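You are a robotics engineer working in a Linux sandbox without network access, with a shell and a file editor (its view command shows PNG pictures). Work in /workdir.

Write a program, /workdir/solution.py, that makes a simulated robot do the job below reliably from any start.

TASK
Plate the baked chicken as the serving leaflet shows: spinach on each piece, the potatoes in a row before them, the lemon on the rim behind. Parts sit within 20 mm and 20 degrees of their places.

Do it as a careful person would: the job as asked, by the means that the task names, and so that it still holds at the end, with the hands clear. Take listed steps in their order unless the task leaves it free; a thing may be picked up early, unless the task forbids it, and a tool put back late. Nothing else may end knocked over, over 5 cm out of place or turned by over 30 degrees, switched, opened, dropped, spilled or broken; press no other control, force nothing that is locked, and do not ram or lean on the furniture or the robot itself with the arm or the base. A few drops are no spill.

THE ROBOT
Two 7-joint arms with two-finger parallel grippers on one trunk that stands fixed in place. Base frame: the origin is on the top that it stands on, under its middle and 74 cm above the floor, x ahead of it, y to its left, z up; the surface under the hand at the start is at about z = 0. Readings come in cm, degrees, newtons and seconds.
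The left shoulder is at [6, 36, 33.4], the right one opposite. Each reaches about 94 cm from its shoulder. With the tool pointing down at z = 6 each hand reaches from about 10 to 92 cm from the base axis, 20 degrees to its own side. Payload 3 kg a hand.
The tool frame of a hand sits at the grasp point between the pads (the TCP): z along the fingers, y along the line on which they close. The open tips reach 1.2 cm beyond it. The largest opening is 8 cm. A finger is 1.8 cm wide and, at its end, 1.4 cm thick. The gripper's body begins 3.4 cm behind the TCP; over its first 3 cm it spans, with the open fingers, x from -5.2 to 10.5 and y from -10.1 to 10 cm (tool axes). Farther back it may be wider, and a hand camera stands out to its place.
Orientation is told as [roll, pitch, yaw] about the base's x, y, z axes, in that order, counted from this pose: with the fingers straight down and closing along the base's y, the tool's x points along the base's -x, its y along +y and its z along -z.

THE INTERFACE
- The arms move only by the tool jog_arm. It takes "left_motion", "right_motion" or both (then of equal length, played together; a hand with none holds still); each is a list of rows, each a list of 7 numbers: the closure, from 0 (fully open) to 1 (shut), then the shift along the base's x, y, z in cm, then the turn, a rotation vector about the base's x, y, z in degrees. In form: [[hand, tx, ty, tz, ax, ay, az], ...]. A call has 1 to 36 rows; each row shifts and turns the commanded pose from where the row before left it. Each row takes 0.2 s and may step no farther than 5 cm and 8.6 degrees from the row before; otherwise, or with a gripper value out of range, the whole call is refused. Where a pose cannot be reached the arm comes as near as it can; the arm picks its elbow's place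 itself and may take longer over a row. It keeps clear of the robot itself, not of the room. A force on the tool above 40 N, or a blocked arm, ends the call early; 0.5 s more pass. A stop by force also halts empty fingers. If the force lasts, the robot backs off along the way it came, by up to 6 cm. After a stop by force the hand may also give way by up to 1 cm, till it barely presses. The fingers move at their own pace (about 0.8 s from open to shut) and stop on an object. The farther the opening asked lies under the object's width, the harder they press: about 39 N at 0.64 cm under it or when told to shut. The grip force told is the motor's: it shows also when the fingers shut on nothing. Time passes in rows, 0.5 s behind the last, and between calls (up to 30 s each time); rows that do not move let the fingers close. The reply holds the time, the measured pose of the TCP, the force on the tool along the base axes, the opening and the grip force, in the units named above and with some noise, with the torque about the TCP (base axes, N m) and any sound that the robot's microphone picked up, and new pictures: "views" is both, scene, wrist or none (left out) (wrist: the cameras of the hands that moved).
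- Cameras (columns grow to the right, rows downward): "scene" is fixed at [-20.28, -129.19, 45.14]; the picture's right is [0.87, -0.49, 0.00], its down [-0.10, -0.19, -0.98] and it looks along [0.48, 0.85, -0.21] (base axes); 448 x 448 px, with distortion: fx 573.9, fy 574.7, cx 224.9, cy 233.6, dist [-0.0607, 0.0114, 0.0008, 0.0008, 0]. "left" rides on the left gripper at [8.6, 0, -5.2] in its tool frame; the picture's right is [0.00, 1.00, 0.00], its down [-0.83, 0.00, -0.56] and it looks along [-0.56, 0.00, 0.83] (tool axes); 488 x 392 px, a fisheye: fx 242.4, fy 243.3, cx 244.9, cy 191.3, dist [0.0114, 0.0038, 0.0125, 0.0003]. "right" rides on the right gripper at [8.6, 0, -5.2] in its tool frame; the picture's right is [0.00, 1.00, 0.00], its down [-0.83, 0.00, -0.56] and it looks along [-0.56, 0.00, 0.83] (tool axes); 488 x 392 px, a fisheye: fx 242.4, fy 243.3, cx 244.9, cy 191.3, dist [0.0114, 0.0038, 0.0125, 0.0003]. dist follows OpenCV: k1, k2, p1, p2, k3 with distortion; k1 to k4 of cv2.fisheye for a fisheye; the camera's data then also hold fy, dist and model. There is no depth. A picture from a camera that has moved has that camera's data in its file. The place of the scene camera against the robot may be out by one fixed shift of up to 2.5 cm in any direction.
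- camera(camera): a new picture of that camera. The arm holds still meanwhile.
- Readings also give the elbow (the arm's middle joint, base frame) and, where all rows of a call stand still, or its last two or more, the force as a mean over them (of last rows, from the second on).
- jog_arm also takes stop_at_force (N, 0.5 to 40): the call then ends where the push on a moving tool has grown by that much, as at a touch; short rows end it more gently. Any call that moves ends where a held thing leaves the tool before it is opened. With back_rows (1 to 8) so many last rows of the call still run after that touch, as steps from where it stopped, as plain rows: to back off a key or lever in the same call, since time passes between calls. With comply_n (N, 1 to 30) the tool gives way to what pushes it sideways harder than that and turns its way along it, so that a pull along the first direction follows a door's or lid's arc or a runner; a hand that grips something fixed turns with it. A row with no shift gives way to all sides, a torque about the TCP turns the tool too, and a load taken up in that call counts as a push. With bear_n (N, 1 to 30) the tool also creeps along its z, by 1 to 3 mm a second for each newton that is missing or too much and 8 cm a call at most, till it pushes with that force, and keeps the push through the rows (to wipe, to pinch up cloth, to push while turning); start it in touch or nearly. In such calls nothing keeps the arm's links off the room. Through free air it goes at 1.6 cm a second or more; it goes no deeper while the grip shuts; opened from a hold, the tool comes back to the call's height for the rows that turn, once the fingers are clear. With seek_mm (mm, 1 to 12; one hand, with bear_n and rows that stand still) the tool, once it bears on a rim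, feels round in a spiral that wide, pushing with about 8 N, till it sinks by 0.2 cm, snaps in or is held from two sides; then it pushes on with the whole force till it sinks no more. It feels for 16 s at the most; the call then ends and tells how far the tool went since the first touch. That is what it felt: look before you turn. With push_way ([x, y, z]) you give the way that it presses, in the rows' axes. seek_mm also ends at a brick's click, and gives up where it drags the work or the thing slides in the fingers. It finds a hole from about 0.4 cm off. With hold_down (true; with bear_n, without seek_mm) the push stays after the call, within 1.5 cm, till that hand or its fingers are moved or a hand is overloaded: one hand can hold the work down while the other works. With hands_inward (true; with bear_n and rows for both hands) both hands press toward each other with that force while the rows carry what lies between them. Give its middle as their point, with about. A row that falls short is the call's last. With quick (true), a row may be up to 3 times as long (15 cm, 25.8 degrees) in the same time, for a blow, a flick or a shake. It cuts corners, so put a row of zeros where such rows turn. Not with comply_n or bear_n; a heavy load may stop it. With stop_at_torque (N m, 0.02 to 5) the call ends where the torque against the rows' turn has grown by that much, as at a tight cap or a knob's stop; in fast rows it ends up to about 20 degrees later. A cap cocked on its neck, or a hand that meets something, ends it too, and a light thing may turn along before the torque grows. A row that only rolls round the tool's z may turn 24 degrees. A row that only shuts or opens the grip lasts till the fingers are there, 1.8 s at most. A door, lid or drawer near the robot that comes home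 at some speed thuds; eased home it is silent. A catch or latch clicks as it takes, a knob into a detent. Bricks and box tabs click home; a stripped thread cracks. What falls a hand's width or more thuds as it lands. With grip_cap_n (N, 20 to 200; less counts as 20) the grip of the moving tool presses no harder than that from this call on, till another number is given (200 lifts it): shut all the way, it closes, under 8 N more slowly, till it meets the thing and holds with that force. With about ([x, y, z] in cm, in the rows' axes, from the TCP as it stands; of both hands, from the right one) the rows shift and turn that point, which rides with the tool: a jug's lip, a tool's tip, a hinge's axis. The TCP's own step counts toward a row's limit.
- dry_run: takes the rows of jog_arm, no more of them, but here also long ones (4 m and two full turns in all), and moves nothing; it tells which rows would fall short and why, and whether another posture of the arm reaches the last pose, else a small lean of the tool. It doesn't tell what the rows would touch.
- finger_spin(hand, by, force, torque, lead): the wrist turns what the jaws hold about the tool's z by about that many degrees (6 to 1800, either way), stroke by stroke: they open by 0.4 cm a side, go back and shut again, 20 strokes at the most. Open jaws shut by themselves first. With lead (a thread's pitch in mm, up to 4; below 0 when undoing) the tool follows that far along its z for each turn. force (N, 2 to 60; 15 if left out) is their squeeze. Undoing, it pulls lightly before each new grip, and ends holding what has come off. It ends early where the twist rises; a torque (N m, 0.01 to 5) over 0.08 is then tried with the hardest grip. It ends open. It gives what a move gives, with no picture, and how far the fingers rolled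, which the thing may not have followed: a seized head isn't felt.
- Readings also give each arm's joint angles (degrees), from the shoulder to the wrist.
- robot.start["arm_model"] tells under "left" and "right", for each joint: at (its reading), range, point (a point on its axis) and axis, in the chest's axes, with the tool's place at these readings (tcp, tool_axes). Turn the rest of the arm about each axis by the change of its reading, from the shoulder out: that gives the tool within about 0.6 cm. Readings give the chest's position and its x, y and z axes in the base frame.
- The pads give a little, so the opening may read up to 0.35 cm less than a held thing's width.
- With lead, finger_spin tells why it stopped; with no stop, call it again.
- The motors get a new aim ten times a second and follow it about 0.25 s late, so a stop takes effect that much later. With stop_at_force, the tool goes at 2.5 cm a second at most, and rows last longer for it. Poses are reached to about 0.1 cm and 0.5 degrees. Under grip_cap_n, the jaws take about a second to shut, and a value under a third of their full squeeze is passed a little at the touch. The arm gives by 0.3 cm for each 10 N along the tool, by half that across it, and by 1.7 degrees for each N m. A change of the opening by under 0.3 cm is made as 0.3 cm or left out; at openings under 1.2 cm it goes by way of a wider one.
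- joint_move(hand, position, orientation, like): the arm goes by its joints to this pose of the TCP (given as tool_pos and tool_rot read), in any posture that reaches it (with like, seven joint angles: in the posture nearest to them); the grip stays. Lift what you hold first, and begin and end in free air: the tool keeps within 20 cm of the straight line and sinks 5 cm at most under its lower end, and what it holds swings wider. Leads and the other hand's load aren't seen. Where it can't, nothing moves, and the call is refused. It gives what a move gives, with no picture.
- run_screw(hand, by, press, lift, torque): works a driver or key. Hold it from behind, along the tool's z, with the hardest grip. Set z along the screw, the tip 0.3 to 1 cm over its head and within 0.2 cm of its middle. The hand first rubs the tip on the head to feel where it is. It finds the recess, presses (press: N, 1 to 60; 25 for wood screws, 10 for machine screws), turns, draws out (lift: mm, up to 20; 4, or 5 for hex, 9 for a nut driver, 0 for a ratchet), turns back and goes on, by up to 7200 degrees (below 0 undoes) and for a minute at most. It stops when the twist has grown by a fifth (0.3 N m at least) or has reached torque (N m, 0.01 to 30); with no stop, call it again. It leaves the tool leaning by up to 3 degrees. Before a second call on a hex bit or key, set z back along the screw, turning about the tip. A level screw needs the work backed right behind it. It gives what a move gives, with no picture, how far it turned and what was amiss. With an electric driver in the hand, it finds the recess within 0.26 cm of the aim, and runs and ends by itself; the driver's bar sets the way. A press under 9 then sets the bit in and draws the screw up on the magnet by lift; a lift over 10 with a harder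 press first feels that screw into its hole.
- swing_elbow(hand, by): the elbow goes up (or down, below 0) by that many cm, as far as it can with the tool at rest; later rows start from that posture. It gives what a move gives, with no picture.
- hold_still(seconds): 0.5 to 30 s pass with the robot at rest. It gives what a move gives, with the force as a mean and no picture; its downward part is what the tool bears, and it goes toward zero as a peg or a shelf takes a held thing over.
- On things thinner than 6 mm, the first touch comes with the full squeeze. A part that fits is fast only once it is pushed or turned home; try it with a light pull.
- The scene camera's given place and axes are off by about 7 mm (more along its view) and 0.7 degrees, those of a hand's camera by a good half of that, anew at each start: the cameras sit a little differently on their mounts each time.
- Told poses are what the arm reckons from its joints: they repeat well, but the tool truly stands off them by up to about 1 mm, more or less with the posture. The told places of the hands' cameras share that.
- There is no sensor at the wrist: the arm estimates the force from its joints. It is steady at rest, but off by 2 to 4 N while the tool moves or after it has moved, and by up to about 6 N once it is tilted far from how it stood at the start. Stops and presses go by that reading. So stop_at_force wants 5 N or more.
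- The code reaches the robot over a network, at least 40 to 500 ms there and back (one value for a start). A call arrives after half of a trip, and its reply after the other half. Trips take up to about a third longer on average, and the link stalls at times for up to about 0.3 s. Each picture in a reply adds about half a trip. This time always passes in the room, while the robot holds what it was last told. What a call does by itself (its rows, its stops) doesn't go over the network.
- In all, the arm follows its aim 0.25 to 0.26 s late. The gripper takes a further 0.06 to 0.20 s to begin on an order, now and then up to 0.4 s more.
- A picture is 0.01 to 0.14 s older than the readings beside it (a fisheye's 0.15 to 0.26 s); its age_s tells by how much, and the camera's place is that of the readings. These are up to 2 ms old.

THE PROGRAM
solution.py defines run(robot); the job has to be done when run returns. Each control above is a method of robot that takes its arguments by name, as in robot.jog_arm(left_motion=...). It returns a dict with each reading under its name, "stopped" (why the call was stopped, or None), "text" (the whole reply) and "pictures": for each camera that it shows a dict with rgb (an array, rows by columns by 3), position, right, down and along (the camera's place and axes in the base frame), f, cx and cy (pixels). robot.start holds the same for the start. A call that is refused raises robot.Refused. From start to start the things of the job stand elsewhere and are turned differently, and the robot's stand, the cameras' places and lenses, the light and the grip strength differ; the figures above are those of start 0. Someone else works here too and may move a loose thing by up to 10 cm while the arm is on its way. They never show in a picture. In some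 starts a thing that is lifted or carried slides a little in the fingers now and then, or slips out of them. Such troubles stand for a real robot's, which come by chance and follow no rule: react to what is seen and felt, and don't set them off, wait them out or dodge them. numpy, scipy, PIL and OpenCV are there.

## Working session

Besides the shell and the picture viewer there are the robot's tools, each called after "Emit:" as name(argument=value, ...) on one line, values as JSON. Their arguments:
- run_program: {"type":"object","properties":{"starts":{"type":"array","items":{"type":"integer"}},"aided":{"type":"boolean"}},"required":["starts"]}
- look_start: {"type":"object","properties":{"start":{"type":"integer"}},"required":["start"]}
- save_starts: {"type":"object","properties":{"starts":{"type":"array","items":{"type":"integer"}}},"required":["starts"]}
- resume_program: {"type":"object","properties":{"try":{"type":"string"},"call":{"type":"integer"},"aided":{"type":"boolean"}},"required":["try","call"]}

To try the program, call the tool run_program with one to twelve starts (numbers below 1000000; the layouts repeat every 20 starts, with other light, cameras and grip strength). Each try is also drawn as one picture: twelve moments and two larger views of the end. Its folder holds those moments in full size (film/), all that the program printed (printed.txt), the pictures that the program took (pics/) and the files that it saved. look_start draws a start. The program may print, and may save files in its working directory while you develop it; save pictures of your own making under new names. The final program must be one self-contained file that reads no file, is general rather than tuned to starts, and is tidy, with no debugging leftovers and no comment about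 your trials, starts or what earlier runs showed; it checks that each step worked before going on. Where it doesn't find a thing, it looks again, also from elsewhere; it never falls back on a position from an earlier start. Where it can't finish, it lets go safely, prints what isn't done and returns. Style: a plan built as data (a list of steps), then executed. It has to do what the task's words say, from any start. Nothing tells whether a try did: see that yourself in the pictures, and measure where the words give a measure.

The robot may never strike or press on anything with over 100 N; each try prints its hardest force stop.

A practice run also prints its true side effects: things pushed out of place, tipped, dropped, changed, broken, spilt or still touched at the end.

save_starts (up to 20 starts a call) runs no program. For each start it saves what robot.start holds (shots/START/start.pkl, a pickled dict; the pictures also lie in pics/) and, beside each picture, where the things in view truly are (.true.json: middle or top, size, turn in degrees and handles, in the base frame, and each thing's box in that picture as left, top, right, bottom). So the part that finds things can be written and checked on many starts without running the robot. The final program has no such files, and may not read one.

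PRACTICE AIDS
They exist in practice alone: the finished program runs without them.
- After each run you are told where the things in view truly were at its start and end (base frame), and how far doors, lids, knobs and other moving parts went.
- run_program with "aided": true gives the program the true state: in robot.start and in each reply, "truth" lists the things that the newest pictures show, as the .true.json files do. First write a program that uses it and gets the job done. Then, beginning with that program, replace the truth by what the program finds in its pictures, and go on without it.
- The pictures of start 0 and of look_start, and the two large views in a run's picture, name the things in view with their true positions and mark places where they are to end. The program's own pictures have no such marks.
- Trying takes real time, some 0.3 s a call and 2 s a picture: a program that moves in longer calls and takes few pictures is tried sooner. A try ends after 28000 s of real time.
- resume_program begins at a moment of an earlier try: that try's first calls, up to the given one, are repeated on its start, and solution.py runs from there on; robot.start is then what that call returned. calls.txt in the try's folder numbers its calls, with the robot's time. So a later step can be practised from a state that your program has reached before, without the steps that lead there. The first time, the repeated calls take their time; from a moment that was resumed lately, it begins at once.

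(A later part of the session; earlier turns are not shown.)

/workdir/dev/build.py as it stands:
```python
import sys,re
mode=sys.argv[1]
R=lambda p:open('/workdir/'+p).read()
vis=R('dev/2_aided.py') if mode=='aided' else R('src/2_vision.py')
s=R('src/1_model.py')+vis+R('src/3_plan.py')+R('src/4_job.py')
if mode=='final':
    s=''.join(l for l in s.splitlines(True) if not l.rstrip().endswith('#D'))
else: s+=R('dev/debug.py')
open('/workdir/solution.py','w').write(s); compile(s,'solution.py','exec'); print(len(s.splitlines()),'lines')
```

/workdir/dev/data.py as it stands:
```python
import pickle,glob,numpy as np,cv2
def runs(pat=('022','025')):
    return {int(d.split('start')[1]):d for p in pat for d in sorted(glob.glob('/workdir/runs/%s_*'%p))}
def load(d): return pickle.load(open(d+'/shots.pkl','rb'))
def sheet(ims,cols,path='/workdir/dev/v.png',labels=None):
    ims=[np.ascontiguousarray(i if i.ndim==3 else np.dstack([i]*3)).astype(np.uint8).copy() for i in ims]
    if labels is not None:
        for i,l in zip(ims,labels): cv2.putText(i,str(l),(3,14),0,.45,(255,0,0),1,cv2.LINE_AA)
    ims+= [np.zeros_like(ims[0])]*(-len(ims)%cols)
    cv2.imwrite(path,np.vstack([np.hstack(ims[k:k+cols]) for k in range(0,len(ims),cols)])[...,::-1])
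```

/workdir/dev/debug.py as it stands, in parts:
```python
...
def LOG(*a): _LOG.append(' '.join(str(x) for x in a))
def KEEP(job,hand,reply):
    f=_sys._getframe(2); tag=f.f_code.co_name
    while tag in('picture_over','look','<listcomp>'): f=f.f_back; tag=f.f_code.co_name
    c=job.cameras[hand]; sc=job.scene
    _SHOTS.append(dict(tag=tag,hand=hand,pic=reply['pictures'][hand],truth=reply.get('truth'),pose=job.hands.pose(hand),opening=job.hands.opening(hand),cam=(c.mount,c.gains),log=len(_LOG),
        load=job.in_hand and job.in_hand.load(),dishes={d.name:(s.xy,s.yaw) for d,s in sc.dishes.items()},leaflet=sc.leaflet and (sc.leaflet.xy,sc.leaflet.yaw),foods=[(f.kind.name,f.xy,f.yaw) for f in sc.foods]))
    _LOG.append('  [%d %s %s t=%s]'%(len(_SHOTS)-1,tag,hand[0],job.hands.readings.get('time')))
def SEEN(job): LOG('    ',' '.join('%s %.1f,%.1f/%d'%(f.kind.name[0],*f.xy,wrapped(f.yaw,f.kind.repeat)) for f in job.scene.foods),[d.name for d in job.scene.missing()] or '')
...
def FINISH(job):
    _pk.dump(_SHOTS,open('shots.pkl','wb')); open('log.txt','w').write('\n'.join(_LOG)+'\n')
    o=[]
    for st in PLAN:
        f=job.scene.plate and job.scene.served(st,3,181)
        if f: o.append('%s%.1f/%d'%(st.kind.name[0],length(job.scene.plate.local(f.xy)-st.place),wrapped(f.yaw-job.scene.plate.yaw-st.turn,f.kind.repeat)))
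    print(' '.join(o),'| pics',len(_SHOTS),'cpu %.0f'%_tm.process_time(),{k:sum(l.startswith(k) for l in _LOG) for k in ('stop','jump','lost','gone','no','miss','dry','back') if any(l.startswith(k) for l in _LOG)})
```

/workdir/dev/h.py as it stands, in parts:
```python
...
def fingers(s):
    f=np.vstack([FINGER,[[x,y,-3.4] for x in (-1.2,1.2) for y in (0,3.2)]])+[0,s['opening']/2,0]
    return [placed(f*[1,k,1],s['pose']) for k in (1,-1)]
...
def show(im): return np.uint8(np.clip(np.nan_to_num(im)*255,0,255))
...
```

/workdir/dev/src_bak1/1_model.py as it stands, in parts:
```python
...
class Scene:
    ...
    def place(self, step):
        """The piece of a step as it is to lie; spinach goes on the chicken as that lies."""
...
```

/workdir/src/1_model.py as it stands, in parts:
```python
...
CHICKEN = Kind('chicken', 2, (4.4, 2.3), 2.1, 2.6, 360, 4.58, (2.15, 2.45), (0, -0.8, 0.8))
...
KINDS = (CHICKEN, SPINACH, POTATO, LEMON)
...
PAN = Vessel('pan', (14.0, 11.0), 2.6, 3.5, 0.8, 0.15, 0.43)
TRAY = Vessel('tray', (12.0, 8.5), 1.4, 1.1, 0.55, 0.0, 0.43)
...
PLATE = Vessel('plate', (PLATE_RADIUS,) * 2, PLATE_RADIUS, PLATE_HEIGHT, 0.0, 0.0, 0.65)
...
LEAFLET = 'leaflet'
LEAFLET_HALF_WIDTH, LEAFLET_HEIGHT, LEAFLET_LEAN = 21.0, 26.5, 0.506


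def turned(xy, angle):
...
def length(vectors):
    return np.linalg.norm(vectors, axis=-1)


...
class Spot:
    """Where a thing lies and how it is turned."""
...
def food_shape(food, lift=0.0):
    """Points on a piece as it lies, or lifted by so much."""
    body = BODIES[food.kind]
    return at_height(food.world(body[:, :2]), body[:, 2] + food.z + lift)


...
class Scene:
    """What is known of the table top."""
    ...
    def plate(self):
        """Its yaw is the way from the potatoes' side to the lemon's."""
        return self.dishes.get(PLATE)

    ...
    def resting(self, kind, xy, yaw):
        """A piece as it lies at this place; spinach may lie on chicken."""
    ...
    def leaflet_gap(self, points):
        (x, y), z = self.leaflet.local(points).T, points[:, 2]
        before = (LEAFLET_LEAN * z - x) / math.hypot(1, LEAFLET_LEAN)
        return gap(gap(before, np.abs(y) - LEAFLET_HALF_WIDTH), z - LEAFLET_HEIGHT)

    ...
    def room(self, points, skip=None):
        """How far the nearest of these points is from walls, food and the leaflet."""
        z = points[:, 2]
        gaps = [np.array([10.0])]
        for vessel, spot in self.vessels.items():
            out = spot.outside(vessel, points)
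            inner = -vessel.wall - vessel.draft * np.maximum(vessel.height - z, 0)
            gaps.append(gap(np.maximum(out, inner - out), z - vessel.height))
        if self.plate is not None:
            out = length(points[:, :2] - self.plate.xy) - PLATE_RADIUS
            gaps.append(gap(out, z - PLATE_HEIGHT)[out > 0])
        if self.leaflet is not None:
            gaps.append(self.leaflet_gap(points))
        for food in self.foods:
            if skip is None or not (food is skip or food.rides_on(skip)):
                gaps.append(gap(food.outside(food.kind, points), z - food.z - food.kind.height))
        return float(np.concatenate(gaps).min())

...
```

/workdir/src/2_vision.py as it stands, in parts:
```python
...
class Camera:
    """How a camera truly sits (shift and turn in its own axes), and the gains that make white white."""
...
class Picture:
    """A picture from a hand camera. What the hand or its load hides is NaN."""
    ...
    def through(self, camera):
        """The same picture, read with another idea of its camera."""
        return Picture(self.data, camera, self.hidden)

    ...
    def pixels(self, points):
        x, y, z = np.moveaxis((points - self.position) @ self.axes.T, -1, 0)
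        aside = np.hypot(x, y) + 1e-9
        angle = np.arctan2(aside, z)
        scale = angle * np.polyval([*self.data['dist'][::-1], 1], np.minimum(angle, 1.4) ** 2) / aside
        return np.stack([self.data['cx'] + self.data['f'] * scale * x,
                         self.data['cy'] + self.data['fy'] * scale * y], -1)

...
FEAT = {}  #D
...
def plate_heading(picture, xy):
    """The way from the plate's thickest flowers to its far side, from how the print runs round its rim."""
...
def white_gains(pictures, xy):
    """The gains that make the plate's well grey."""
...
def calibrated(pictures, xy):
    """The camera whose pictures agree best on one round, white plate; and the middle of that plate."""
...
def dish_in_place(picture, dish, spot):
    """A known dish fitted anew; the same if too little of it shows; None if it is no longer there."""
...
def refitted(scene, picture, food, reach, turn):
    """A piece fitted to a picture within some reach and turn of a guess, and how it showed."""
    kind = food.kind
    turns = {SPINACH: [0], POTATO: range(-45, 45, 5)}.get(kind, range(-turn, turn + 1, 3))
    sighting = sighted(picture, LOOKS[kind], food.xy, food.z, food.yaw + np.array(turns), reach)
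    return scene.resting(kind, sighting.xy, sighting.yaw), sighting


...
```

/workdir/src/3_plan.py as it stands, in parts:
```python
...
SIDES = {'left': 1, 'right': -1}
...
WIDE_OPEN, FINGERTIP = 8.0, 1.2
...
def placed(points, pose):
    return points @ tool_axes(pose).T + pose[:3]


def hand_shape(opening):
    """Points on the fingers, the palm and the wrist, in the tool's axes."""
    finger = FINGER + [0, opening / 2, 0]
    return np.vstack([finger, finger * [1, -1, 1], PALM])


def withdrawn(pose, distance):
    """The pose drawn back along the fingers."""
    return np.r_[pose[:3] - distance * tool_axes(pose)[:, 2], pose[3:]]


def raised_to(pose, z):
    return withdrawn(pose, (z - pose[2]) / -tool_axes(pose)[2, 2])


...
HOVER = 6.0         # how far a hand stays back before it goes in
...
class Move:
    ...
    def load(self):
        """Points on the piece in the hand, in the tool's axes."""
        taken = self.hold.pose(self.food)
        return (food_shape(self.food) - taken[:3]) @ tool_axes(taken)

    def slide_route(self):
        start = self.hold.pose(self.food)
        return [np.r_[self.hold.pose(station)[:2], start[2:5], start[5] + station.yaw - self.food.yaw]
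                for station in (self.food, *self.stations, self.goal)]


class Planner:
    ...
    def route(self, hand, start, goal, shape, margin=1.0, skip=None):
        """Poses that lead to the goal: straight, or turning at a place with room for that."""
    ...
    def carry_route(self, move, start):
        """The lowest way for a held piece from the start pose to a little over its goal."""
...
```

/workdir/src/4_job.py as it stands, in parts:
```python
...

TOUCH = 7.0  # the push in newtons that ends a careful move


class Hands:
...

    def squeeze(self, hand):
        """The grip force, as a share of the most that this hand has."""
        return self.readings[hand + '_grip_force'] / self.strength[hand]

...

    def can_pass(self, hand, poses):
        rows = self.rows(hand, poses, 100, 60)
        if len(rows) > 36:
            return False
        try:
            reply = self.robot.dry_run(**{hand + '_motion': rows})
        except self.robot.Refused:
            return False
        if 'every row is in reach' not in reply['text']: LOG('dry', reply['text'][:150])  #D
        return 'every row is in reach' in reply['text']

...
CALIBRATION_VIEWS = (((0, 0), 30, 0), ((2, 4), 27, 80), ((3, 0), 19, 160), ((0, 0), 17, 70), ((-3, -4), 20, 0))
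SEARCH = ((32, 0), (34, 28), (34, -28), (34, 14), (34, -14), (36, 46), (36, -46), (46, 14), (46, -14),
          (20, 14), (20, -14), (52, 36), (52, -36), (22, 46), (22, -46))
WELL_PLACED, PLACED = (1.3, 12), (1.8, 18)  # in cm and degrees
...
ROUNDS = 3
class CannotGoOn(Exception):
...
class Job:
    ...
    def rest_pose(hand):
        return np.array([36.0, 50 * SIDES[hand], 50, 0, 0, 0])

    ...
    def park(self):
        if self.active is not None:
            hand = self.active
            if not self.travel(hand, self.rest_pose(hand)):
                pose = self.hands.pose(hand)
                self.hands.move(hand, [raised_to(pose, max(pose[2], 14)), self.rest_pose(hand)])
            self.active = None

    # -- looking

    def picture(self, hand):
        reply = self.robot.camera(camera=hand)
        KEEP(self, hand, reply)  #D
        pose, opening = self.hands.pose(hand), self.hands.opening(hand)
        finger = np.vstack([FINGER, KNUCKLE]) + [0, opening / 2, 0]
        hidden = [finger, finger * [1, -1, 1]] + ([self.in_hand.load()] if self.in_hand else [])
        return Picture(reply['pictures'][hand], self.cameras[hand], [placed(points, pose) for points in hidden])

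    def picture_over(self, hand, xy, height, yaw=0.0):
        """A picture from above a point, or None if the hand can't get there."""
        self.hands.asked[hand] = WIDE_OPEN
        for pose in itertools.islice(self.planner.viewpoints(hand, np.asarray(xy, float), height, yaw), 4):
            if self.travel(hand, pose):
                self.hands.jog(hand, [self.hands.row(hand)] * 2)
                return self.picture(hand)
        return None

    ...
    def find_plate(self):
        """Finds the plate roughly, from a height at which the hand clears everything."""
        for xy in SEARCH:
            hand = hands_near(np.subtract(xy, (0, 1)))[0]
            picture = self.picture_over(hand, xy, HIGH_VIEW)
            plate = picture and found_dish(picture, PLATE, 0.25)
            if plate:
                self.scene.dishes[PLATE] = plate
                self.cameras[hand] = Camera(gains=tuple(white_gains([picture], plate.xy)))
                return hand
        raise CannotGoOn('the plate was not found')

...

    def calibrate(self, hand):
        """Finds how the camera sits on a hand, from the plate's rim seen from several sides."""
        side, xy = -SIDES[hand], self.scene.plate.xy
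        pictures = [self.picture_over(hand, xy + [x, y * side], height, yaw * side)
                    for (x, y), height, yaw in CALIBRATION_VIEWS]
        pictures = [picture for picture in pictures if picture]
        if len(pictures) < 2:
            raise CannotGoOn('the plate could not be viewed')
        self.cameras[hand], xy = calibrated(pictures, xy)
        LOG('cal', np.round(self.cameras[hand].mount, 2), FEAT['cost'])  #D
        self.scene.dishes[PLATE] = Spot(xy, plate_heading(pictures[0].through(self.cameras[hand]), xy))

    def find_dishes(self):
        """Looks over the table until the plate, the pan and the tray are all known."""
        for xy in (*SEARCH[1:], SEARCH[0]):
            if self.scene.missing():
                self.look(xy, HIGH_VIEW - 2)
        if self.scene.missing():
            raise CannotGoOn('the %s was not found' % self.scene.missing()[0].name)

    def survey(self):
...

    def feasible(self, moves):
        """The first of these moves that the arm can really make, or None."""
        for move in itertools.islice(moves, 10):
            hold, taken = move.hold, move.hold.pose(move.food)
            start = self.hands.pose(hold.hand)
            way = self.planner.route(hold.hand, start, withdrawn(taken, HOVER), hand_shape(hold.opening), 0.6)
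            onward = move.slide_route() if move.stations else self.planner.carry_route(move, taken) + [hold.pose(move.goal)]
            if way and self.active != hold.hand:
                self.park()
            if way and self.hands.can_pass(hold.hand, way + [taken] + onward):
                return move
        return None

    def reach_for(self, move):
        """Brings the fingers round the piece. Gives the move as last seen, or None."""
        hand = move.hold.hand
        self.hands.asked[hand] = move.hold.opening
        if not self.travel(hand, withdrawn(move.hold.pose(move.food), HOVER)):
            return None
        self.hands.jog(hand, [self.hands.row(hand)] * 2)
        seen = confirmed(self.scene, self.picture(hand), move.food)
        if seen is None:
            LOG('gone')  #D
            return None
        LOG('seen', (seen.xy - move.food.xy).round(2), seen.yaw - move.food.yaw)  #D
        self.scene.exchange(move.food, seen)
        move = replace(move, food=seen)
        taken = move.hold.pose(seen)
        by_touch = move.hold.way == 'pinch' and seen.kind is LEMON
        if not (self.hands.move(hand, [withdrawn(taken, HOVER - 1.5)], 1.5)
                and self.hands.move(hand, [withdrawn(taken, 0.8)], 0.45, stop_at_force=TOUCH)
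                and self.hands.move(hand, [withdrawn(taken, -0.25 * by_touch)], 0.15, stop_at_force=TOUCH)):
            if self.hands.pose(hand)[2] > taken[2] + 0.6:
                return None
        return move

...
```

```bash
cd /workdir && python3 - <<'E'
import re
def sub(p,a,b):
    s=open(p).read(); assert s.count(a)==1,(p,a,s.count(a)); open(p,'w').write(s.replace(a,b))
sub('src/1_model.py',"LEAFLET_HALF_WIDTH, LEAFLET_HEIGHT, LEAFLET_LEAN = 21.0, 26.5, 0.506\n","LEAFLET_HALF_WIDTH, LEAFLET_HEIGHT, LEAFLET_LEAN = 21.0, 26.5, 0.506\nLEAFLET_DEPTH = 20.0  # of its stand; the room's wall may begin right behind that\n")
sub('src/1_model.py',"            gaps.append(self.leaflet_gap(points))\n","            gaps += [self.leaflet_gap(points), self.leaflet.xy[0] + LEAFLET_DEPTH - points[:, 0]]\n")
J='src/4_job.py'
sub(J,"TOUCH = 7.0  # the push in newtons that ends a careful move\n","TOUCH = 7.0  # the push in newtons that ends a careful move\nEASY_POSTURE = [0, 0, 0, 120, 0, 60, 0]  # elbow up, and no joint near its end\n")
sub(J,"    def squeeze(self, hand):\n",'''    def twist(self, hand):
        """How far the upper arm has wound away from the easy posture."""
        return abs(self.readings[hand + '_joint angles'][2])

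    def squeeze(self, hand):
''')
sub(J,"    def can_pass(self, hand, poses):\n",'''    def untwist(self, hand, pose):
        """Takes up the easy posture at a pose in free air."""
        try:
            self.readings = self.robot.joint_move(hand=hand, position=pose[:3].tolist(), orientation=pose[3:].tolist(),
                                                  like=EASY_POSTURE)
        except self.robot.Refused as reason:
            print('The %s arm keeps its posture:' % hand, reason)

    def can_pass(self, hand, poses):
''')
sub(J,'''                self.hands.move(hand, [raised_to(pose, max(pose[2], 14)), self.rest_pose(hand)])
            self.active = None
''','''                self.hands.move(hand, [raised_to(pose, max(pose[2], 14)), self.rest_pose(hand)])
            if self.hands.twist(hand) > 25 and length(self.hands.pose(hand)[:3] - self.rest_pose(hand)[:3]) < 5:
                LOG('untwist', self.hands.readings[hand + '_joint angles'])  #D
                self.hands.untwist(hand, self.rest_pose(hand))
            self.active = None
''')
sub(J,'''        self.hands.asked[hand] = WIDE_OPEN
        for pose in itertools.islice(self.planner.viewpoints''','''        self.hands.asked[hand] = WIDE_OPEN
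        if self.hands.twist(hand) > 75:
            self.park()
        for pose in itertools.islice(self.planner.viewpoints''')
sub(J,"(36, -46), (46, 14), (46, -14),\n          (20, 14), (20, -14), (52, 36), (52, -36), (22, 46), (22, -46))","(36, -46), (20, 14), (20, -14),\n          (44, 14), (44, -14), (44, 36), (44, -36), (22, 46), (22, -46))")
s=open(J).read()
a=s.index("    def calibrate(self, hand):"); b=s.index("    def find_dishes(self):")
s=s[:a]+'''    def calibrate(self, hand):
        """Finds how the camera sits on a hand, from the plate's rim seen from several sides;
        begins again if the plate did not stay in one place."""
        for _ in range(ROUNDS):
            side, xy = -SIDES[hand], self.scene.plate.xy
            pictures = [self.picture_over(hand, xy + [x, y * side], height, yaw * side)
                        for (x, y), height, yaw in CALIBRATION_VIEWS]
            pictures = [picture for picture in pictures if picture]
            if len(pictures) > 1:
                camera, xy = calibrated(pictures, xy)
                LOG('cal', np.round(camera.mount, 2), FEAT['cost'])  #D
                pictures = [picture.through(camera) for picture in pictures]
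                if all(dish_in_place(picture, PLATE, Spot(xy, 0.0)) for picture in pictures):
                    self.cameras[hand] = camera
                    self.scene.dishes[PLATE] = Spot(xy, plate_heading(pictures[0], xy))
                    return
            self.find_plate()
        raise CannotGoOn('the plate could not be measured')

'''+s[b:]
s=s.replace('''                self.cameras[hand] = Camera(gains=tuple(white_gains([picture], plate.xy)))
''','''                self.cameras[hand] = replace(self.cameras[hand], gains=tuple(white_gains([picture], plate.xy)))
''')
a=s.index("    def feasible(self, moves):"); b=s.index("    def reach_for(self, move):")
s=s[:a]+'''    def can_make(self, move):
        hold, taken = move.hold, move.hold.pose(move.food)
        if self.active != hold.hand:
            self.park()
        way = self.planner.route(hold.hand, self.hands.pose(hold.hand), withdrawn(taken, HOVER), hand_shape(hold.opening), 0.6)
        onward = move.slide_route() if move.stations else self.planner.carry_route(move, taken) + [hold.pose(move.goal)]
        return bool(way) and self.hands.can_pass(hold.hand, way + [taken] + onward)

    def feasible(self, moves):
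        """The first of these moves that the arm can really make, if need be from its rest; or None."""
        for move in itertools.islice(moves, 30):
            if self.can_make(move):
                return move
            if self.active:
                self.park()
                if self.can_make(move):
                    return move
        return None

'''+s[b:]
open(J,'w').write(s)
sub('dev/debug.py',"""    _LOG.append('  [%d %s %s t=%s]'%(len(_SHOTS)-1,tag,hand[0],job.hands.readings.get('time')))""","""    _LOG.append('  [%d %s %s t=%s] %s'%(len(_SHOTS)-1,tag,hand[0],job.hands.readings.get('time'),[round(q) for q in job.hands.readings[hand+'_joint angles']]))""")
sub('dev/debug.py',"'dry','back')","'dry','back','untwist','cal')")
E
python3 dev/build.py dev; cut -c1-170 runs/029_start64/log.txt | grep -v "^     " | grep -v "^  \[" | tail -42
```

```text
1492 lines
left chicken left press slide [34.8 19.4  4.2  0.   0.   3. ] [33.2 21.9  4.2  0.   0.   3. ] 0.0
seen [0. 0.] 0
press z -0.09 [-0.5, 1.4, 7.1]
left chicken left pinch  [33.3 21.8  2.6  0.   0.   6. ] [34.4  1.1  2.8  0.   0.  -1. ] 6.0
seen [ 0.  -0.1] -3
pinch chicken 4.24 4.39/7.7 0.31
stop stopped in row 4 (left hand): the held thing left the tool; the comman [33.2 21.7  4.3  0.   0.1  2.6]
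lost 4.16 0.004081632653061225
left chicken left pinch  [33.3 21.5  2.6  0.   0.   7. ] [34.4  1.1  2.8  0.   0.  -1. ] 6.0
seen [ 0.  -0.1] -3
pinch chicken 4.24 4.39/9.9 0.40
put 4.39/0.41
right spinach left pinch  [42.  30.8  2.   0.   0.  -0. ] [34.  -5.9  5.2  0.   0.  -1. ] 5.0
seen [ 0.1 -0.1] 0
pinch spinach 3.14 3.28/8.4 0.34
under [ 0.  -0.1] 1.43 0.59
put 3.28/0.36
left spinach left press slide [42.  19.7  3.3  0.   0.   0. ] [40.3 20.7  3.3  0.   0.   0. ] 0.0
seen [0.  0.1] 0
press z -0.09 [-0.3, 1.7, 3.6]
left spinach left pinch  [40.3 20.6  2.   0.   0.  45. ] [34.5  1.   5.2  0.   0.  44. ] 5.0
seen [0.1 0. ] 0
pinch spinach 3.14 3.30/8.7 0.36
under [0.  0.1] 1.42 0.58
put 3.30/0.34
left potato right pinch  [ 22.8 -28.5   2.7   0.   28.    5. ] [ 27.6   1.7   3.2   0.   28.  179. ] 4.1000000000000005
seen [0. 0.] 10
pinch potato 2.78 2.90/8.5 0.32
put 2.90/0.30
right potato right pinch  [ 28.3 -34.9   2.7   0.   20.  -30. ] [ 27.5  -6.    3.2   0.   20.  179. ] 4.6
seen [0. 0.] 5
pinch potato 2.78 2.95/6.2 0.23
put 2.95/0.25
middle potato right pinch  [ 30.2 -27.2   2.7   0.   10.    5. ] [26.2 -2.1  3.2  0.  10.  89. ] 4.6
seen [-0.1  0. ] 5
pinch potato 2.78 2.94/6.4 0.24
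put 2.94/0.23
lemon right pinch  [ 37.3 -23.    1.6  -0.    0.  189. ] [41.9 -2.4  3.5 -6.4  0.  89. ] 3.3
seen [0.1 0. ] 0
stop stopped in row 9 (right hand): the force on the tool changed by as muc [ 37.4 -23.    1.6   0.    0.3 188.7]
pinch lemon 2.06 2.24/9.4 0.35
put 2.24/0.35
```

Emit:
run_program(starts=[62,63,68,69,70,71])

```text
start 62: the program ran to its end; ended at 419 s after 259 calls; force stops 0; side effects: none; picture: runs/032_start62/film.png
truly, at the start (base frame, cm): flowered serving plate middle [30.5, 1.8, 1.1], turned -89.0 degrees; baked chicken piece middle [27.3, 35.7, 1.7], turned -7.0 degrees; creamed spinach clump middle [36.6, 39.3, 1.3], turned -50.0 degrees; baked chicken piece middle [27.3, 27.3, 1.7], turned 7.0 degrees; creamed spinach clump middle [40.0, 24.3, 1.3], turned 106.0 degrees; roast potato middle [24.3, -21.7, 1.7], turned -84.0 degrees; roast potato middle [26.3, -30.1, 1.7], turned -144.0 degrees; roast potato middle [31.0, -20.6, 1.7], turned 169.0 degrees; lemon wedge middle [40.7, -20.1, 1.3], turned 112.0 degrees; serving leaflet middle [57.3, 3.0, 13.3], turned -90.0 degrees; steel tray middle [31.7, -24.4, 0.6], turned -84.0 degrees; small foil-lined pan middle [32.3, 31.5, 1.8], turned -90.0 degrees
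truly, at the end (base frame, cm): flowered serving plate middle [30.5, 1.8, 1.1], turned -89.0 degrees; baked chicken piece middle [33.1, -1.6, 2.0], turned 6.0 degrees; creamed spinach clump middle [32.9, -1.7, 4.1], turned -47.0 degrees; baked chicken piece middle [33.1, 5.3, 2.0], turned 1.0 degrees; creamed spinach clump middle [33.0, 5.3, 4.2], turned 108.0 degrees; roast potato middle [27.0, -1.8, 1.9], turned 89.0 degrees; roast potato middle [26.7, 5.4, 1.9], turned 91.0 degrees; roast potato middle [25.4, 1.7, 1.9], turned -179.0 degrees; lemon wedge middle [40.7, 2.1, 2.9], turned -89.0 degrees
The dish is plated.
c0.6/6 c0.5/0 s0.6/0 s0.5/0 p0.4/0 p0.7/0 p0.3/10 l0.5/-1 | pics 50 cpu 30 {'stop': 2, 'cal': 2}

start 63: the program ran to its end; ended at 788 s after 460 calls; force stops 1, the hardest at 40 N; side effects: none; picture: runs/032_start63/film.png
truly, at the start (base frame, cm): flowered serving plate middle [28.0, -6.6, 1.1], turned -85.0 degrees; baked chicken piece middle [25.6, 26.6, 1.7], turned 24.0 degrees; creamed spinach clump middle [36.8, 25.3, 1.3], turned -113.0 degrees; baked chicken piece middle [27.3, 17.3, 1.7], turned 7.0 degrees; creamed spinach clump middle [41.3, 15.1, 1.3], turned -102.0 degrees; roast potato middle [23.5, -34.6, 1.7], turned -72.0 degrees; roast potato middle [28.1, -40.5, 1.7], turned -32.0 degrees; roast potato middle [28.6, -33.4, 1.7], turned 99.0 degrees; lemon wedge middle [38.2, -29.5, 1.3], turned -54.0 degrees; serving leaflet middle [57.9, -7.6, 13.3], turned -91.0 degrees; steel tray middle [31.3, -35.7, 0.6], turned -72.0 degrees
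truly, at the end (base frame, cm): flowered serving plate middle [28.0, -6.6, 1.1], turned -85.0 degrees; baked chicken piece middle [31.2, -9.7, 2.0], turned 3.0 degrees; creamed spinach clump middle [31.1, -9.8, 4.2], turned -100.0 degrees; baked chicken piece middle [30.3, -2.9, 2.0], turned 3.0 degrees; creamed spinach clump middle [30.0, -3.2, 4.1], turned -98.0 degrees; roast potato middle [23.1, -6.9, 1.9], turned 0.0 degrees; roast potato middle [24.2, -3.2, 1.9], turned 5.0 degrees; roast potato middle [24.6, -10.9, 1.9], turned 104.0 degrees; lemon wedge middle [38.2, -5.4, 2.9], turned -83.0 degrees
The dish is plated.
c0.4/0 c0.6/-3 s0.4/0 s0.4/0 p0.5/0 p0.2/10 p0.4/0 l0.5/0 | pics 85 cpu 58 {'stop': 5, 'lost': 2, 'back': 4, 'cal': 2}

start 68: the program ran to its end; ended at 468 s after 308 calls; force stops 0; side effects: none; picture: runs/032_start68/film.png
truly, at the start (base frame, cm): flowered serving plate middle [34.2, -0.6, 1.1], turned -91.0 degrees; baked chicken piece middle [32.3, 30.7, 1.7], turned -7.0 degrees; creamed spinach clump middle [43.5, 30.5, 1.3], turned -90.0 degrees; baked chicken piece middle [32.3, 22.3, 1.7], turned 7.0 degrees; creamed spinach clump middle [47.9, 19.6, 1.3], turned 112.0 degrees; roast potato middle [30.5, -24.2, 1.7], turned -90.0 degrees; roast potato middle [31.2, -31.4, 1.7], turned 133.0 degrees; roast potato middle [36.3, -26.0, 1.7], turned 12.0 degrees; lemon wedge middle [41.3, -30.2, 1.3], turned 98.0 degrees; serving leaflet middle [63.1, -0.3, 13.3], turned -89.0 degrees; steel tray middle [37.5, -27.7, 0.6], turned -90.0 degrees; small foil-lined pan middle [37.3, 26.5, 1.8], turned -90.0 degrees
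truly, at the end (base frame, cm): flowered serving plate middle [34.2, -0.6, 1.1], turned -91.0 degrees; baked chicken piece middle [36.8, -4.2, 2.0], turned 0.0 degrees; creamed spinach clump middle [36.7, -4.4, 4.2], turned -90.0 degrees; baked chicken piece middle [37.0, 2.7, 2.0], turned -2.0 degrees; creamed spinach clump middle [36.7, 2.8, 4.2], turned 113.0 degrees; roast potato middle [30.1, -4.6, 1.9], turned -84.0 degrees; roast potato middle [30.6, 3.1, 1.9], turned -91.0 degrees; roast potato middle [28.9, -0.6, 1.9], turned 86.0 degrees; lemon wedge middle [44.6, -1.0, 2.9], turned -90.0 degrees
The dish is plated.
c0.7/0 c0.5/0 s0.8/0 s0.6/0 p0.3/-5 p0.1/10 p0.1/-5 l0.4/0 | pics 58 cpu 40 {'stop': 3, 'lost': 1, 'cal': 2}

start 69: the program ran to its end; ended at 552 s after 352 calls; force stops 1, the hardest at 40 N; side effects: none; picture: runs/032_start69/film.png
truly, at the start (base frame, cm): flowered serving plate middle [30.8, -8.5, 1.1], turned -88.0 degrees; baked chicken piece middle [27.3, 25.7, 1.7], turned -7.0 degrees; creamed spinach clump middle [35.8, 28.2, 1.3], turned 146.0 degrees; baked chicken piece middle [27.3, 17.3, 1.7], turned 7.0 degrees; creamed spinach clump middle [37.9, 16.2, 1.3], turned 97.0 degrees; roast potato middle [24.7, -29.2, 1.7], turned -91.0 degrees; roast potato middle [27.1, -36.2, 1.7], turned -51.0 degrees; roast potato middle [30.4, -27.9, 1.7], turned -31.0 degrees; lemon wedge middle [40.3, -27.8, 1.3], turned -80.0 degrees; serving leaflet middle [57.8, -6.9, 13.3], turned -90.0 degrees; steel tray middle [31.6, -32.8, 0.6], turned -91.0 degrees; small foil-lined pan middle [32.3, 21.5, 1.8], turned -90.0 degrees
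truly, at the end (base frame, cm): flowered serving plate middle [30.8, -8.5, 1.1], turned -88.0 degrees; baked chicken piece middle [33.3, -11.8, 2.0], turned 6.0 degrees; creamed spinach clump middle [33.1, -11.7, 4.1], turned 151.0 degrees; baked chicken piece middle [33.4, -5.1, 2.0], turned 2.0 degrees; creamed spinach clump middle [33.5, -5.2, 4.2], turned 96.0 degrees; roast potato middle [27.1, -5.0, 1.9], turned 92.0 degrees; roast potato middle [25.8, -8.6, 1.9], turned 1.0 degrees; roast potato middle [27.1, -12.4, 1.9], turned -91.0 degrees; lemon wedge middle [41.1, -8.1, 2.9], turned -88.0 degrees
The dish is plated.
c0.4/7 c0.3/0 s0.4/0 s0.3/0 p0.6/0 p0.3/-1 p0.3/0 l0.5/0 | pics 67 cpu 45 {'stop': 4, 'jump': 1, 'lost': 1, 'gone': 1, 'back': 2, 'cal': 2}

start 70: the program ran to its end; ended at 463 s after 278 calls; force stops 0; side effects: none; picture: runs/032_start70/film.png
truly, at the start (base frame, cm): flowered serving plate middle [28.6, 4.0, 1.1], turned -88.0 degrees; baked chicken piece middle [26.8, 33.9, 1.7], turned 179.0 degrees; creamed spinach clump middle [39.2, 31.7, 1.3], turned -102.0 degrees; baked chicken piece middle [27.3, 27.3, 1.7], turned 7.0 degrees; creamed spinach clump middle [36.2, 26.5, 1.3], turned 87.0 degrees; roast potato middle [24.8, -21.8, 1.7], turned -87.0 degrees; roast potato middle [26.1, -27.0, 1.7], turned -170.0 degrees; roast potato middle [31.8, -21.9, 1.7], turned -7.0 degrees; lemon wedge middle [40.7, -23.0, 1.3], turned -124.0 degrees; serving leaflet middle [57.3, 3.0, 13.3], turned -90.0 degrees; steel tray middle [32.0, -24.9, 0.6], turned -87.0 degrees; small foil-lined pan middle [32.3, 31.5, 1.8], turned -90.0 degrees
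truly, at the end (base frame, cm): flowered serving plate middle [28.6, 4.0, 1.1], turned -88.0 degrees; baked chicken piece middle [31.8, 0.6, 2.0], turned 7.0 degrees; creamed spinach clump middle [31.0, 7.1, 4.1], turned -100.0 degrees; baked chicken piece middle [31.0, 7.4, 2.0], turned 1.0 degrees; creamed spinach clump middle [31.6, 0.3, 4.2], turned 88.0 degrees; roast potato middle [25.0, 7.5, 1.9], turned 0.0 degrees; roast potato middle [24.9, 0.4, 1.9], turned -1.0 degrees; roast potato middle [23.7, 3.9, 1.9], turned 6.0 degrees; lemon wedge middle [38.8, 4.4, 2.9], turned -87.0 degrees
The dish is plated.
c0.8/6 c0.4/0 s0.8/0 s0.2/0 p0.6/0 p0.5/0 p0.3/10 l0.6/0 | pics 53 cpu 34 {'stop': 1, 'cal': 2}

start 71: the program ran to its end; ended at 385 s after 240 calls; force stops 0; side effects: none; picture: runs/032_start71/film.png
truly, at the start (base frame, cm): flowered serving plate middle [35.7, -8.6, 1.1], turned -90.0 degrees; baked chicken piece middle [32.3, 25.7, 1.7], turned -7.0 degrees; creamed spinach clump middle [43.0, 27.4, 1.3], turned 38.0 degrees; baked chicken piece middle [32.3, 17.3, 1.7], turned 7.0 degrees; creamed spinach clump middle [41.0, 13.7, 1.3], turned -110.0 degrees; roast potato middle [28.0, -29.0, 1.7], turned 103.0 degrees; roast potato middle [31.9, -36.5, 1.7], turned -50.0 degrees; roast potato middle [36.3, -28.5, 1.7], turned -104.0 degrees; lemon wedge middle [43.2, -31.3, 1.3], turned 164.0 degrees; serving leaflet middle [63.1, -8.3, 13.3], turned -91.0 degrees; steel tray middle [36.4, -33.0, 0.6], turned -90.0 degrees; small foil-lined pan middle [37.3, 21.5, 1.8], turned -90.0 degrees
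truly, at the end (base frame, cm): flowered serving plate middle [35.7, -8.6, 1.1], turned -90.0 degrees; baked chicken piece middle [38.5, -12.0, 2.0], turned 0.0 degrees; creamed spinach clump middle [38.1, -11.9, 4.2], turned 37.0 degrees; baked chicken piece middle [38.4, -5.1, 2.0], turned -1.0 degrees; creamed spinach clump middle [38.1, -5.3, 4.2], turned -109.0 degrees; roast potato middle [31.7, -4.8, 1.9], turned -87.0 degrees; roast potato middle [32.3, -12.3, 1.9], turned -89.0 degrees; roast potato middle [30.7, -8.5, 1.9], turned -99.0 degrees; lemon wedge middle [46.0, -8.8, 2.9], turned -91.0 degrees
The dish is plated.
c0.5/3 c0.5/0 s0.5/0 s0.3/0 p0.1/10 p0.5/5 p0.3/-5 l0.5/0 | pics 47 cpu 28 {'stop': 1, 'cal': 2}
```

```bash
cd /workdir && for s in 63 69; do echo == $s; cut -c1-190 runs/032_start$s/log.txt | grep -v "^     " | grep -v "calibrate\|^pinch\|^put\|^seen" | sed 's/ t=[0-9.]*//' | awk '/^  \[/{sub(/\] \[.*/,"]"); printf "%s",$0; next}{print ""; printf "%s",$0}'; echo; done
```

```text
== 63

fmax 22.9
fmax 21.6  [0 find_plate r]  [1 find_leaflet r]
cal [ 0.01 -0.14  0.51  0.37 -0.3  -0.76] 0.21925954268736653
cal [ 0.15 -0.4  -0.61  0.63 -0.28 -0.3 ] 0.20945972683280994  [12 find_dishes l]  [13 find_dishes r]  [14 serve l]
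right chicken left pinch  [24.8 26.4  2.6  0.  28.  23. ] [30.3 -9.8  2.8  0.  28.   5. ] 5.5  [15 reach_for l]  [16 goal_as_seen l]  [17 inspect_plate l]  [18 serve l]
left chicken left pinch  [27.3 17.3  2.6  0.  10.   7. ] [30.5 -2.9  3.1  0.  10.   5. ] 6.0  [19 reach_for l]  [20 goal_as_seen l]  [21 inspect_plate l]  [22 serve l]
right spinach left pinch  [36.8 25.4  2.   0.   0.   0. ] [31.2 -9.6  5.2  0.   0.   5. ] 5.0  [23 reach_for l]
stop stopped in row 9 (left hand): the held thing left the tool; the comman [36.8 25.4  6.6 -0.3  0.4 -0.2]
lost 3.07 0.0043668122270742364  [24 perform l]  [25 inspect_plate l]  [26 serve l]
right spinach left pinch  [38.7 25.4  2.   0.   0.  -0. ] [31.2 -9.6  5.2  0.   0.   5. ] 5.0  [27 reach_for l]  [28 goal_as_seen l]
under [-0.1 -0.1] 1.39 0.64  [29 inspect_plate l]  [30 serve l]
left spinach left pinch  [ 41.   15.5   2.    0.    0.  -45. ] [ 30.1  -2.6   5.2   0.    0.  -40. ] 4.5  [31 reach_for l]  [32 goal_as_seen l]
under None 1.14 0.70
back  [33 perform l]  [34 inspect_plate l]  [35 serve l]
left spinach left pinch  [ 41.1  15.5   2.    0.    0.  -45. ] [ 30.1  -2.6   5.2   0.    0.  -40. ] 4.5  [36 reach_for l]  [37 goal_as_seen l]
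under None 1.14 0.71
back  [38 perform l]  [39 inspect_plate l]  [40 serve l]
left spinach left pinch  [ 41.2  15.4   2.3   0.    0.  -45. ] [ 30.1  -2.6   5.1   0.    0.  -40. ] 4.5  [41 reach_for l]  [42 goal_as_seen l]
under None 1.17 0.70
back  [43 perform l]  [44 inspect_plate l]  [45 serve l]
left spinach left pinch  [ 41.2  15.5   2.    0.    0.  -45. ] [ 30.1  -2.6   5.2   0.    0.  -40. ] 4.5  [46 reach_for l]  [47 goal_as_seen l]
under None 1.11 0.71
back  [48 perform l]  [49 inspect_plate l]  [50 serve l]
left spinach left pinch  [ 41.2  15.4   2.3   0.    0.  -45. ] [ 30.1  -2.6   5.1   0.    0.  -40. ] 4.5  [51 reach_for l]  [52 perform l]  [53 inspect_plate l]  [54 serve l]
left spinach left pinch  [37.4 21.6  2.   0.   0.  -0. ] [30.4 -2.9  5.2  0.   0.   5. ] 5.0  [55 reach_for l]  [56 goal_as_seen l]
under [-0.2 -0.2] 1.39 0.62  [57 inspect_plate l]  [58 serve r]
left potato right pinch  [ 27.9 -40.6   2.7   0.   20.  -35. ] [23.7 -3.   3.2  0.  20.   5. ] 4.6  [59 reach_for r]  [60 goal_as_seen r]  [61 inspect_plate r]  [62 serve r]
right potato right pinch  [ 28.6 -33.6   2.7   0.   20.   10. ] [ 24.3 -11.    3.2   0.   20.    5. ] 4.6  [63 reach_for r]  [64 goal_as_seen r]  [65 inspect_plate r]  [66 serve r]
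middle potato right pinch slide [ 23.4 -34.7   2.7   0.   36.   20. ] [ 24.9 -36.    2.7   0.   36.   20. ] 4.6  [67 reach_for r]  [68 perform r]  [69 serve r]
middle potato right pinch  [ 24.8 -36.    2.7   0.   28.   20. ] [22.7 -7.2  3.2  0.  28.  95. ] 4.6  [70 reach_for r]  [71 goal_as_seen r]  [72 inspect_plate r]  [73 serve r]
lemon right cage slide [ 38.3 -29.3   2.8   0.    0.  -54. ] [ 37.2 -31.    2.8   0.    0.  -54. ] 3.8  [74 reach_for r]  [75 perform r]  [76 serve r]
lemon right pinch  [ 37.  -30.8   1.6  -0.    0.  120. ] [38.2 -5.8  3.5 -6.4  0.  95. ] 3.8  [77 reach_for r]
stop stopped in row 8 (right hand): the force on the tool changed by as muc [ 37.  -30.8   1.6   0.    0.  120.2]
stop stopped in row 2 (right hand): the force on the tool passed its limit  [ 3.700e+01 -3.080e+01  1.900e+00  1.000e-01  0.000e+00  1.202e+02]
lost 2.09 0.12962962962962962
stop stopped in row 7 (right hand): the force on the tool changed by as muc [ 37.  -30.8   2.    0.    0.  120.2]  [78 perform r]  [79 inspect_plate r]  [80 serve r]
lemon right pinch  [ 36.8 -30.8   1.6  -0.    0.  120. ] [38.2 -5.8  3.5 -6.4  0.  95. ] 3.8  [81 reach_for r]
stop stopped in row 9 (right hand): the force on the tool changed by as muc [ 3.690e+01 -3.110e+01  1.600e+00  1.000e-01  0.000e+00  1.168e+02]  [82 goal_as_seen r]  [83 inspect_plate r]  [84 inspect_plate r]
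== 69

fmax 32.3
fmax 31.7  [0 find_plate r]  [1 find_leaflet r]
cal [ 0.56 -0.3  -0.48  0.7  -0.01 -0.41] 0.2245243635837377
cal [ 0.01 -0.02  0.27 -0.16 -0.17 -0.58] 0.1926857785446836  [12 find_dishes l]  [13 find_dishes r]  [14 serve l]
right chicken left pinch  [ 27.2  25.7   2.6   0.   20.  -10. ] [ 33.5 -11.9   3.1   0.   20.    1. ] 6.0  [15 reach_for l]  [16 goal_as_seen l]  [17 inspect_plate l]  [18 serve l]
left chicken left pinch  [27.3 17.3  2.6  0.  10.   7. ] [33.5 -5.1  3.1  0.  10.   1. ] 6.0  [19 reach_for l]  [20 goal_as_seen l]  [21 inspect_plate l]  [22 serve l]
right spinach left pinch  [ 35.9  28.2   2.    0.    0.  -75. ] [ 33.3 -11.9   5.2   0.    0.  -74. ] 5.0  [23 reach_for l]
gone  [24 perform l]  [25 serve l]
right spinach left pinch  [ 26.8  26.8   2.3   0.   20.  -45. ] [ 33.3 -11.9   5.4   0.   20.  -44. ] 5.0  [26 reach_for l]  [27 goal_as_seen l]
under [-0.2  0.1] 1.42 0.49  [28 inspect_plate l]  [29 serve l]
left spinach left pinch  [ 37.9  16.2   2.    0.    0.  -45. ] [ 33.4  -5.2   5.2   0.    0.  -44. ] 5.0  [30 reach_for l]  [31 goal_as_seen l]
under None 1.16 0.71
back  [32 perform l]  [33 inspect_plate l]  [34 serve l]
left spinach left pinch  [ 37.8  16.1   2.    0.    0.  -45. ] [ 33.4  -5.1   5.2   0.    0.  -44. ] 5.0  [35 reach_for l]  [36 goal_as_seen l]
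under None 1.15 0.71
back  [37 perform l]  [38 inspect_plate l]  [39 serve l]
left spinach left pinch  [37.8 16.2  2.   0.   0.  45. ] [33.4 -5.1  5.2  0.   0.  46. ] 5.0  [40 reach_for l]  [41 goal_as_seen l]
under [ 0.  -0.1] 1.38 0.65  [42 inspect_plate l]  [43 serve r]
left potato right pinch  [ 24.6 -29.2   2.7   0.   28.    0. ] [ 26.6  -4.7   3.2   0.   28.  181. ] 4.6  [44 reach_for r]  [45 goal_as_seen r]  [46 inspect_plate r]  [47 serve r]
right potato right pinch  [ 30.3 -27.9   2.7   0.   20.   60. ] [ 26.8 -12.6   3.2   0.   20.    1. ] 4.6  [48 reach_for r]  [49 goal_as_seen r]  [50 inspect_plate r]  [51 serve r]
middle potato right pinch  [ 27.  -36.3   2.7   0.   28.   40. ] [25.4 -8.7  3.2  0.  28.  91. ] 4.6  [52 reach_for r]  [53 goal_as_seen r]  [54 inspect_plate r]  [55 serve r]
lemon right cage slide [ 40.5 -27.9   2.8   0.    0.  -81. ] [ 38.7 -28.7   2.8   0.    0.  -41. ] 3.8  [56 reach_for r]  [57 perform r]  [58 serve r]
lemon right pinch  [ 38.3 -28.6   1.6  -0.    0.  126. ] [41.  -8.4  3.5 -6.4  0.  91. ] 3.8  [59 reach_for r]
stop stopped in row 8 (right hand): the force on the tool changed by as muc [ 38.3 -28.8   1.6  -0.2   0.3 123. ]
stop stopped in row 1 (right hand): the force on the tool passed its limit  [ 38.2 -28.8   1.9   0.    0.2 123. ]
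jump 2.03 2.13/5.0
stop stopped in row 4 (right hand): the held thing left the tool; the comma [ 3.83e+01 -2.88e+01  3.30e+00 -1.00e-01  3.00e-01  1.23e+02]
lost 1.99 0.003154574132492114  [60 perform r]  [61 inspect_plate r]  [62 serve r]
lemon right pinch  [ 37.9 -28.7   1.6  -0.    0.  123. ] [41.  -8.4  3.5 -6.4  0.  91. ] 3.8  [63 reach_for r]
stop stopped in row 8 (right hand): the force on the tool changed by as muc [ 38.  -29.    1.6   0.    0.  119.8]  [64 goal_as_seen r]  [65 inspect_plate r]  [66 inspect_plate r]
```

```bash
cd /workdir && python3 - <<'E'
exec(open('dev/h.py').read())
ims=[]
for n,i in (('032_start63',32),('032_start69',31),('032_start69',41)):
    S=pickle.load(open('runs/%s/shots.pkl'%n,'rb')); s=S[i]
    sc=Scene(); sc.dishes={d:Spot(*s['dishes'][d.name]) for d in (PLATE,PAN,TRAY)}; sc.leaflet=Spot(*s['leaflet'])
    K={k.name:k for k in KINDS}
    for k,xy,yaw in sorted(s['foods'],key=lambda f:f[0]): sc.foods.append(sc.resting(K[k],xy,yaw))
    p=Picture(s['pic'],Camera(*s['cam']),fingers(s)+[placed(s['load'],s['pose'])])
    u=min([f for f in sc.foods if f.kind is CHICKEN],key=lambda f:length(f.xy-s['pose'][:2]))
    seen,sg=refitted(sc,p,u,1.5,21); print(u.xy,u.yaw,seen.xy,seen.yaw,sg.score,sg.shown)
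    im=cv2.resize(show(p.rgb),None,fx=2,fy=2)
    for f,c in ((u,(0,255,0)),(seen,(255,0,0))):
        cv2.polylines(im,[cv2.convexHull(np.int32(2*p.pixels(food_shape(f))))],True,c,1)
    ims.append(im[100:600,240:740])
cv2.imwrite('dev/v.png',np.hstack(ims)[...,::-1])
E
grep -n "camera" runs/032_start69/calls.txt | sed -n 58,62p; cat dev/exp_lemon.py | head -60
```

```text
[30.37 -2.85] 2.0 [30.17 -2.25] 23.0 1.1376496785407682 0.6979166666666666
[33.38 -5.2 ] 1.0 [33.18 -4.6 ] 22.0 1.15986932384362 0.7083333333333334
[33.38 -5.1 ] 4.0 [33.38 -5.2 ] 1.0 1.375521505311873 0.6458333333333334
298:298 458.1 s camera
301:301 461.3 s camera
305:305 468.1 s camera
319:319 489.5 s camera
322:322 493.7 s camera

def run(robot):
    job=Job(robot); job.begin(); job.look(SEARCH[2],36,'right'); job.look(SEARCH[1],33); H=job.hands; h='right'; sc=job.scene
    for st in PLAN[4:7]: job.serve(st)
    mid=sc.vessels[TRAY].world([2,0]); res={}
    def lemon():
        job.look(mid,20,h); return [f for f in sc.foods if f.kind is LEMON][0]
    def centre(f):
        for k in range(3):
            if length(f.xy-mid)<3.2: break
            d=mid-f.xy; want=math.degrees(math.atan2(d[1],d[0]))-90; turn=wrapped(want-f.yaw,180)
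            c=[q for p in (0,10) for q in job.planner.holds(h,f,'cage',p) if abs(q[2].pose(f)[5]+turn-50)<120]
            m=job.reach_for(Move(f,replace(f,xy=mid,yaw=f.yaw+turn),c[0][2],(replace(f,xy=f.xy+.3*d,yaw=f.yaw+turn*.7),)))
            if m: job.slide(m)
            job.let_go(h,3.2); f=lemon()
        return f
    for rep in range(2):
      for bear,w in VARIANTS:
        f=centre(lemon()); c=sorted(job.planner.holds(h,f,'pinch',0),key=lambda q:abs(q[2].pose(f)[5]-60))
        if not c: continue
        m=job.reach_for(Move(f,f,c[0][2]))
        if not m: continue
        H.set_opening(h,2.9); H.set_opening(h,2.9,5,bear_n=bear); z=H.pose(h)[2]
        H.set_opening(h,w,6,bear_n=bear,**(dict(grip_cap_n=20) if w<2 else dict(grip_cap_n=200)))
        g=lambda:'%.2f/%.0f'%(H.readings[h+'_opening'],H.readings[h+'_grip_force'])
        o='z%.2f '%z+g(); p=H.pose(h); p[2]+=1.3; t0=H.readings['time']
        ok=H.move(h,[p],.6) and H.holds(h,LEMON); o+='>'+g(); q=p.copy(); q[:2]=mid; sg=1 if p[5]<60 else -1
        for k in range(3):
            ok=ok and H.move(h,[q+[3.5,0,0,-6,0,60*sg],q+[-3.5,0,0,0,0,0]],2.5,7) and H.holds(h,LEMON)
        o+=' OK' if ok else ' lost@%.0fs'%(H.readings['time']-t0)
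        if ok: H.move(h,[q-[0,0,1.1,0,0,0]],.5)
        H.set_opening(h,3.2,grip_cap_n=200); job.let_go(h,3.2); res.setdefault((bear,w),[]).append(o)
    for k,v in res.items(): print(*k,'|',' | '.join(v))
    open('log.txt','w').write('\n'.join(_LOG)+'\n')
VARIANTS=[(5,2.2),(10,2.25),(10,2.1),(10,1.7),(16,2.2),(16,1.7),(22,1.7)]
```

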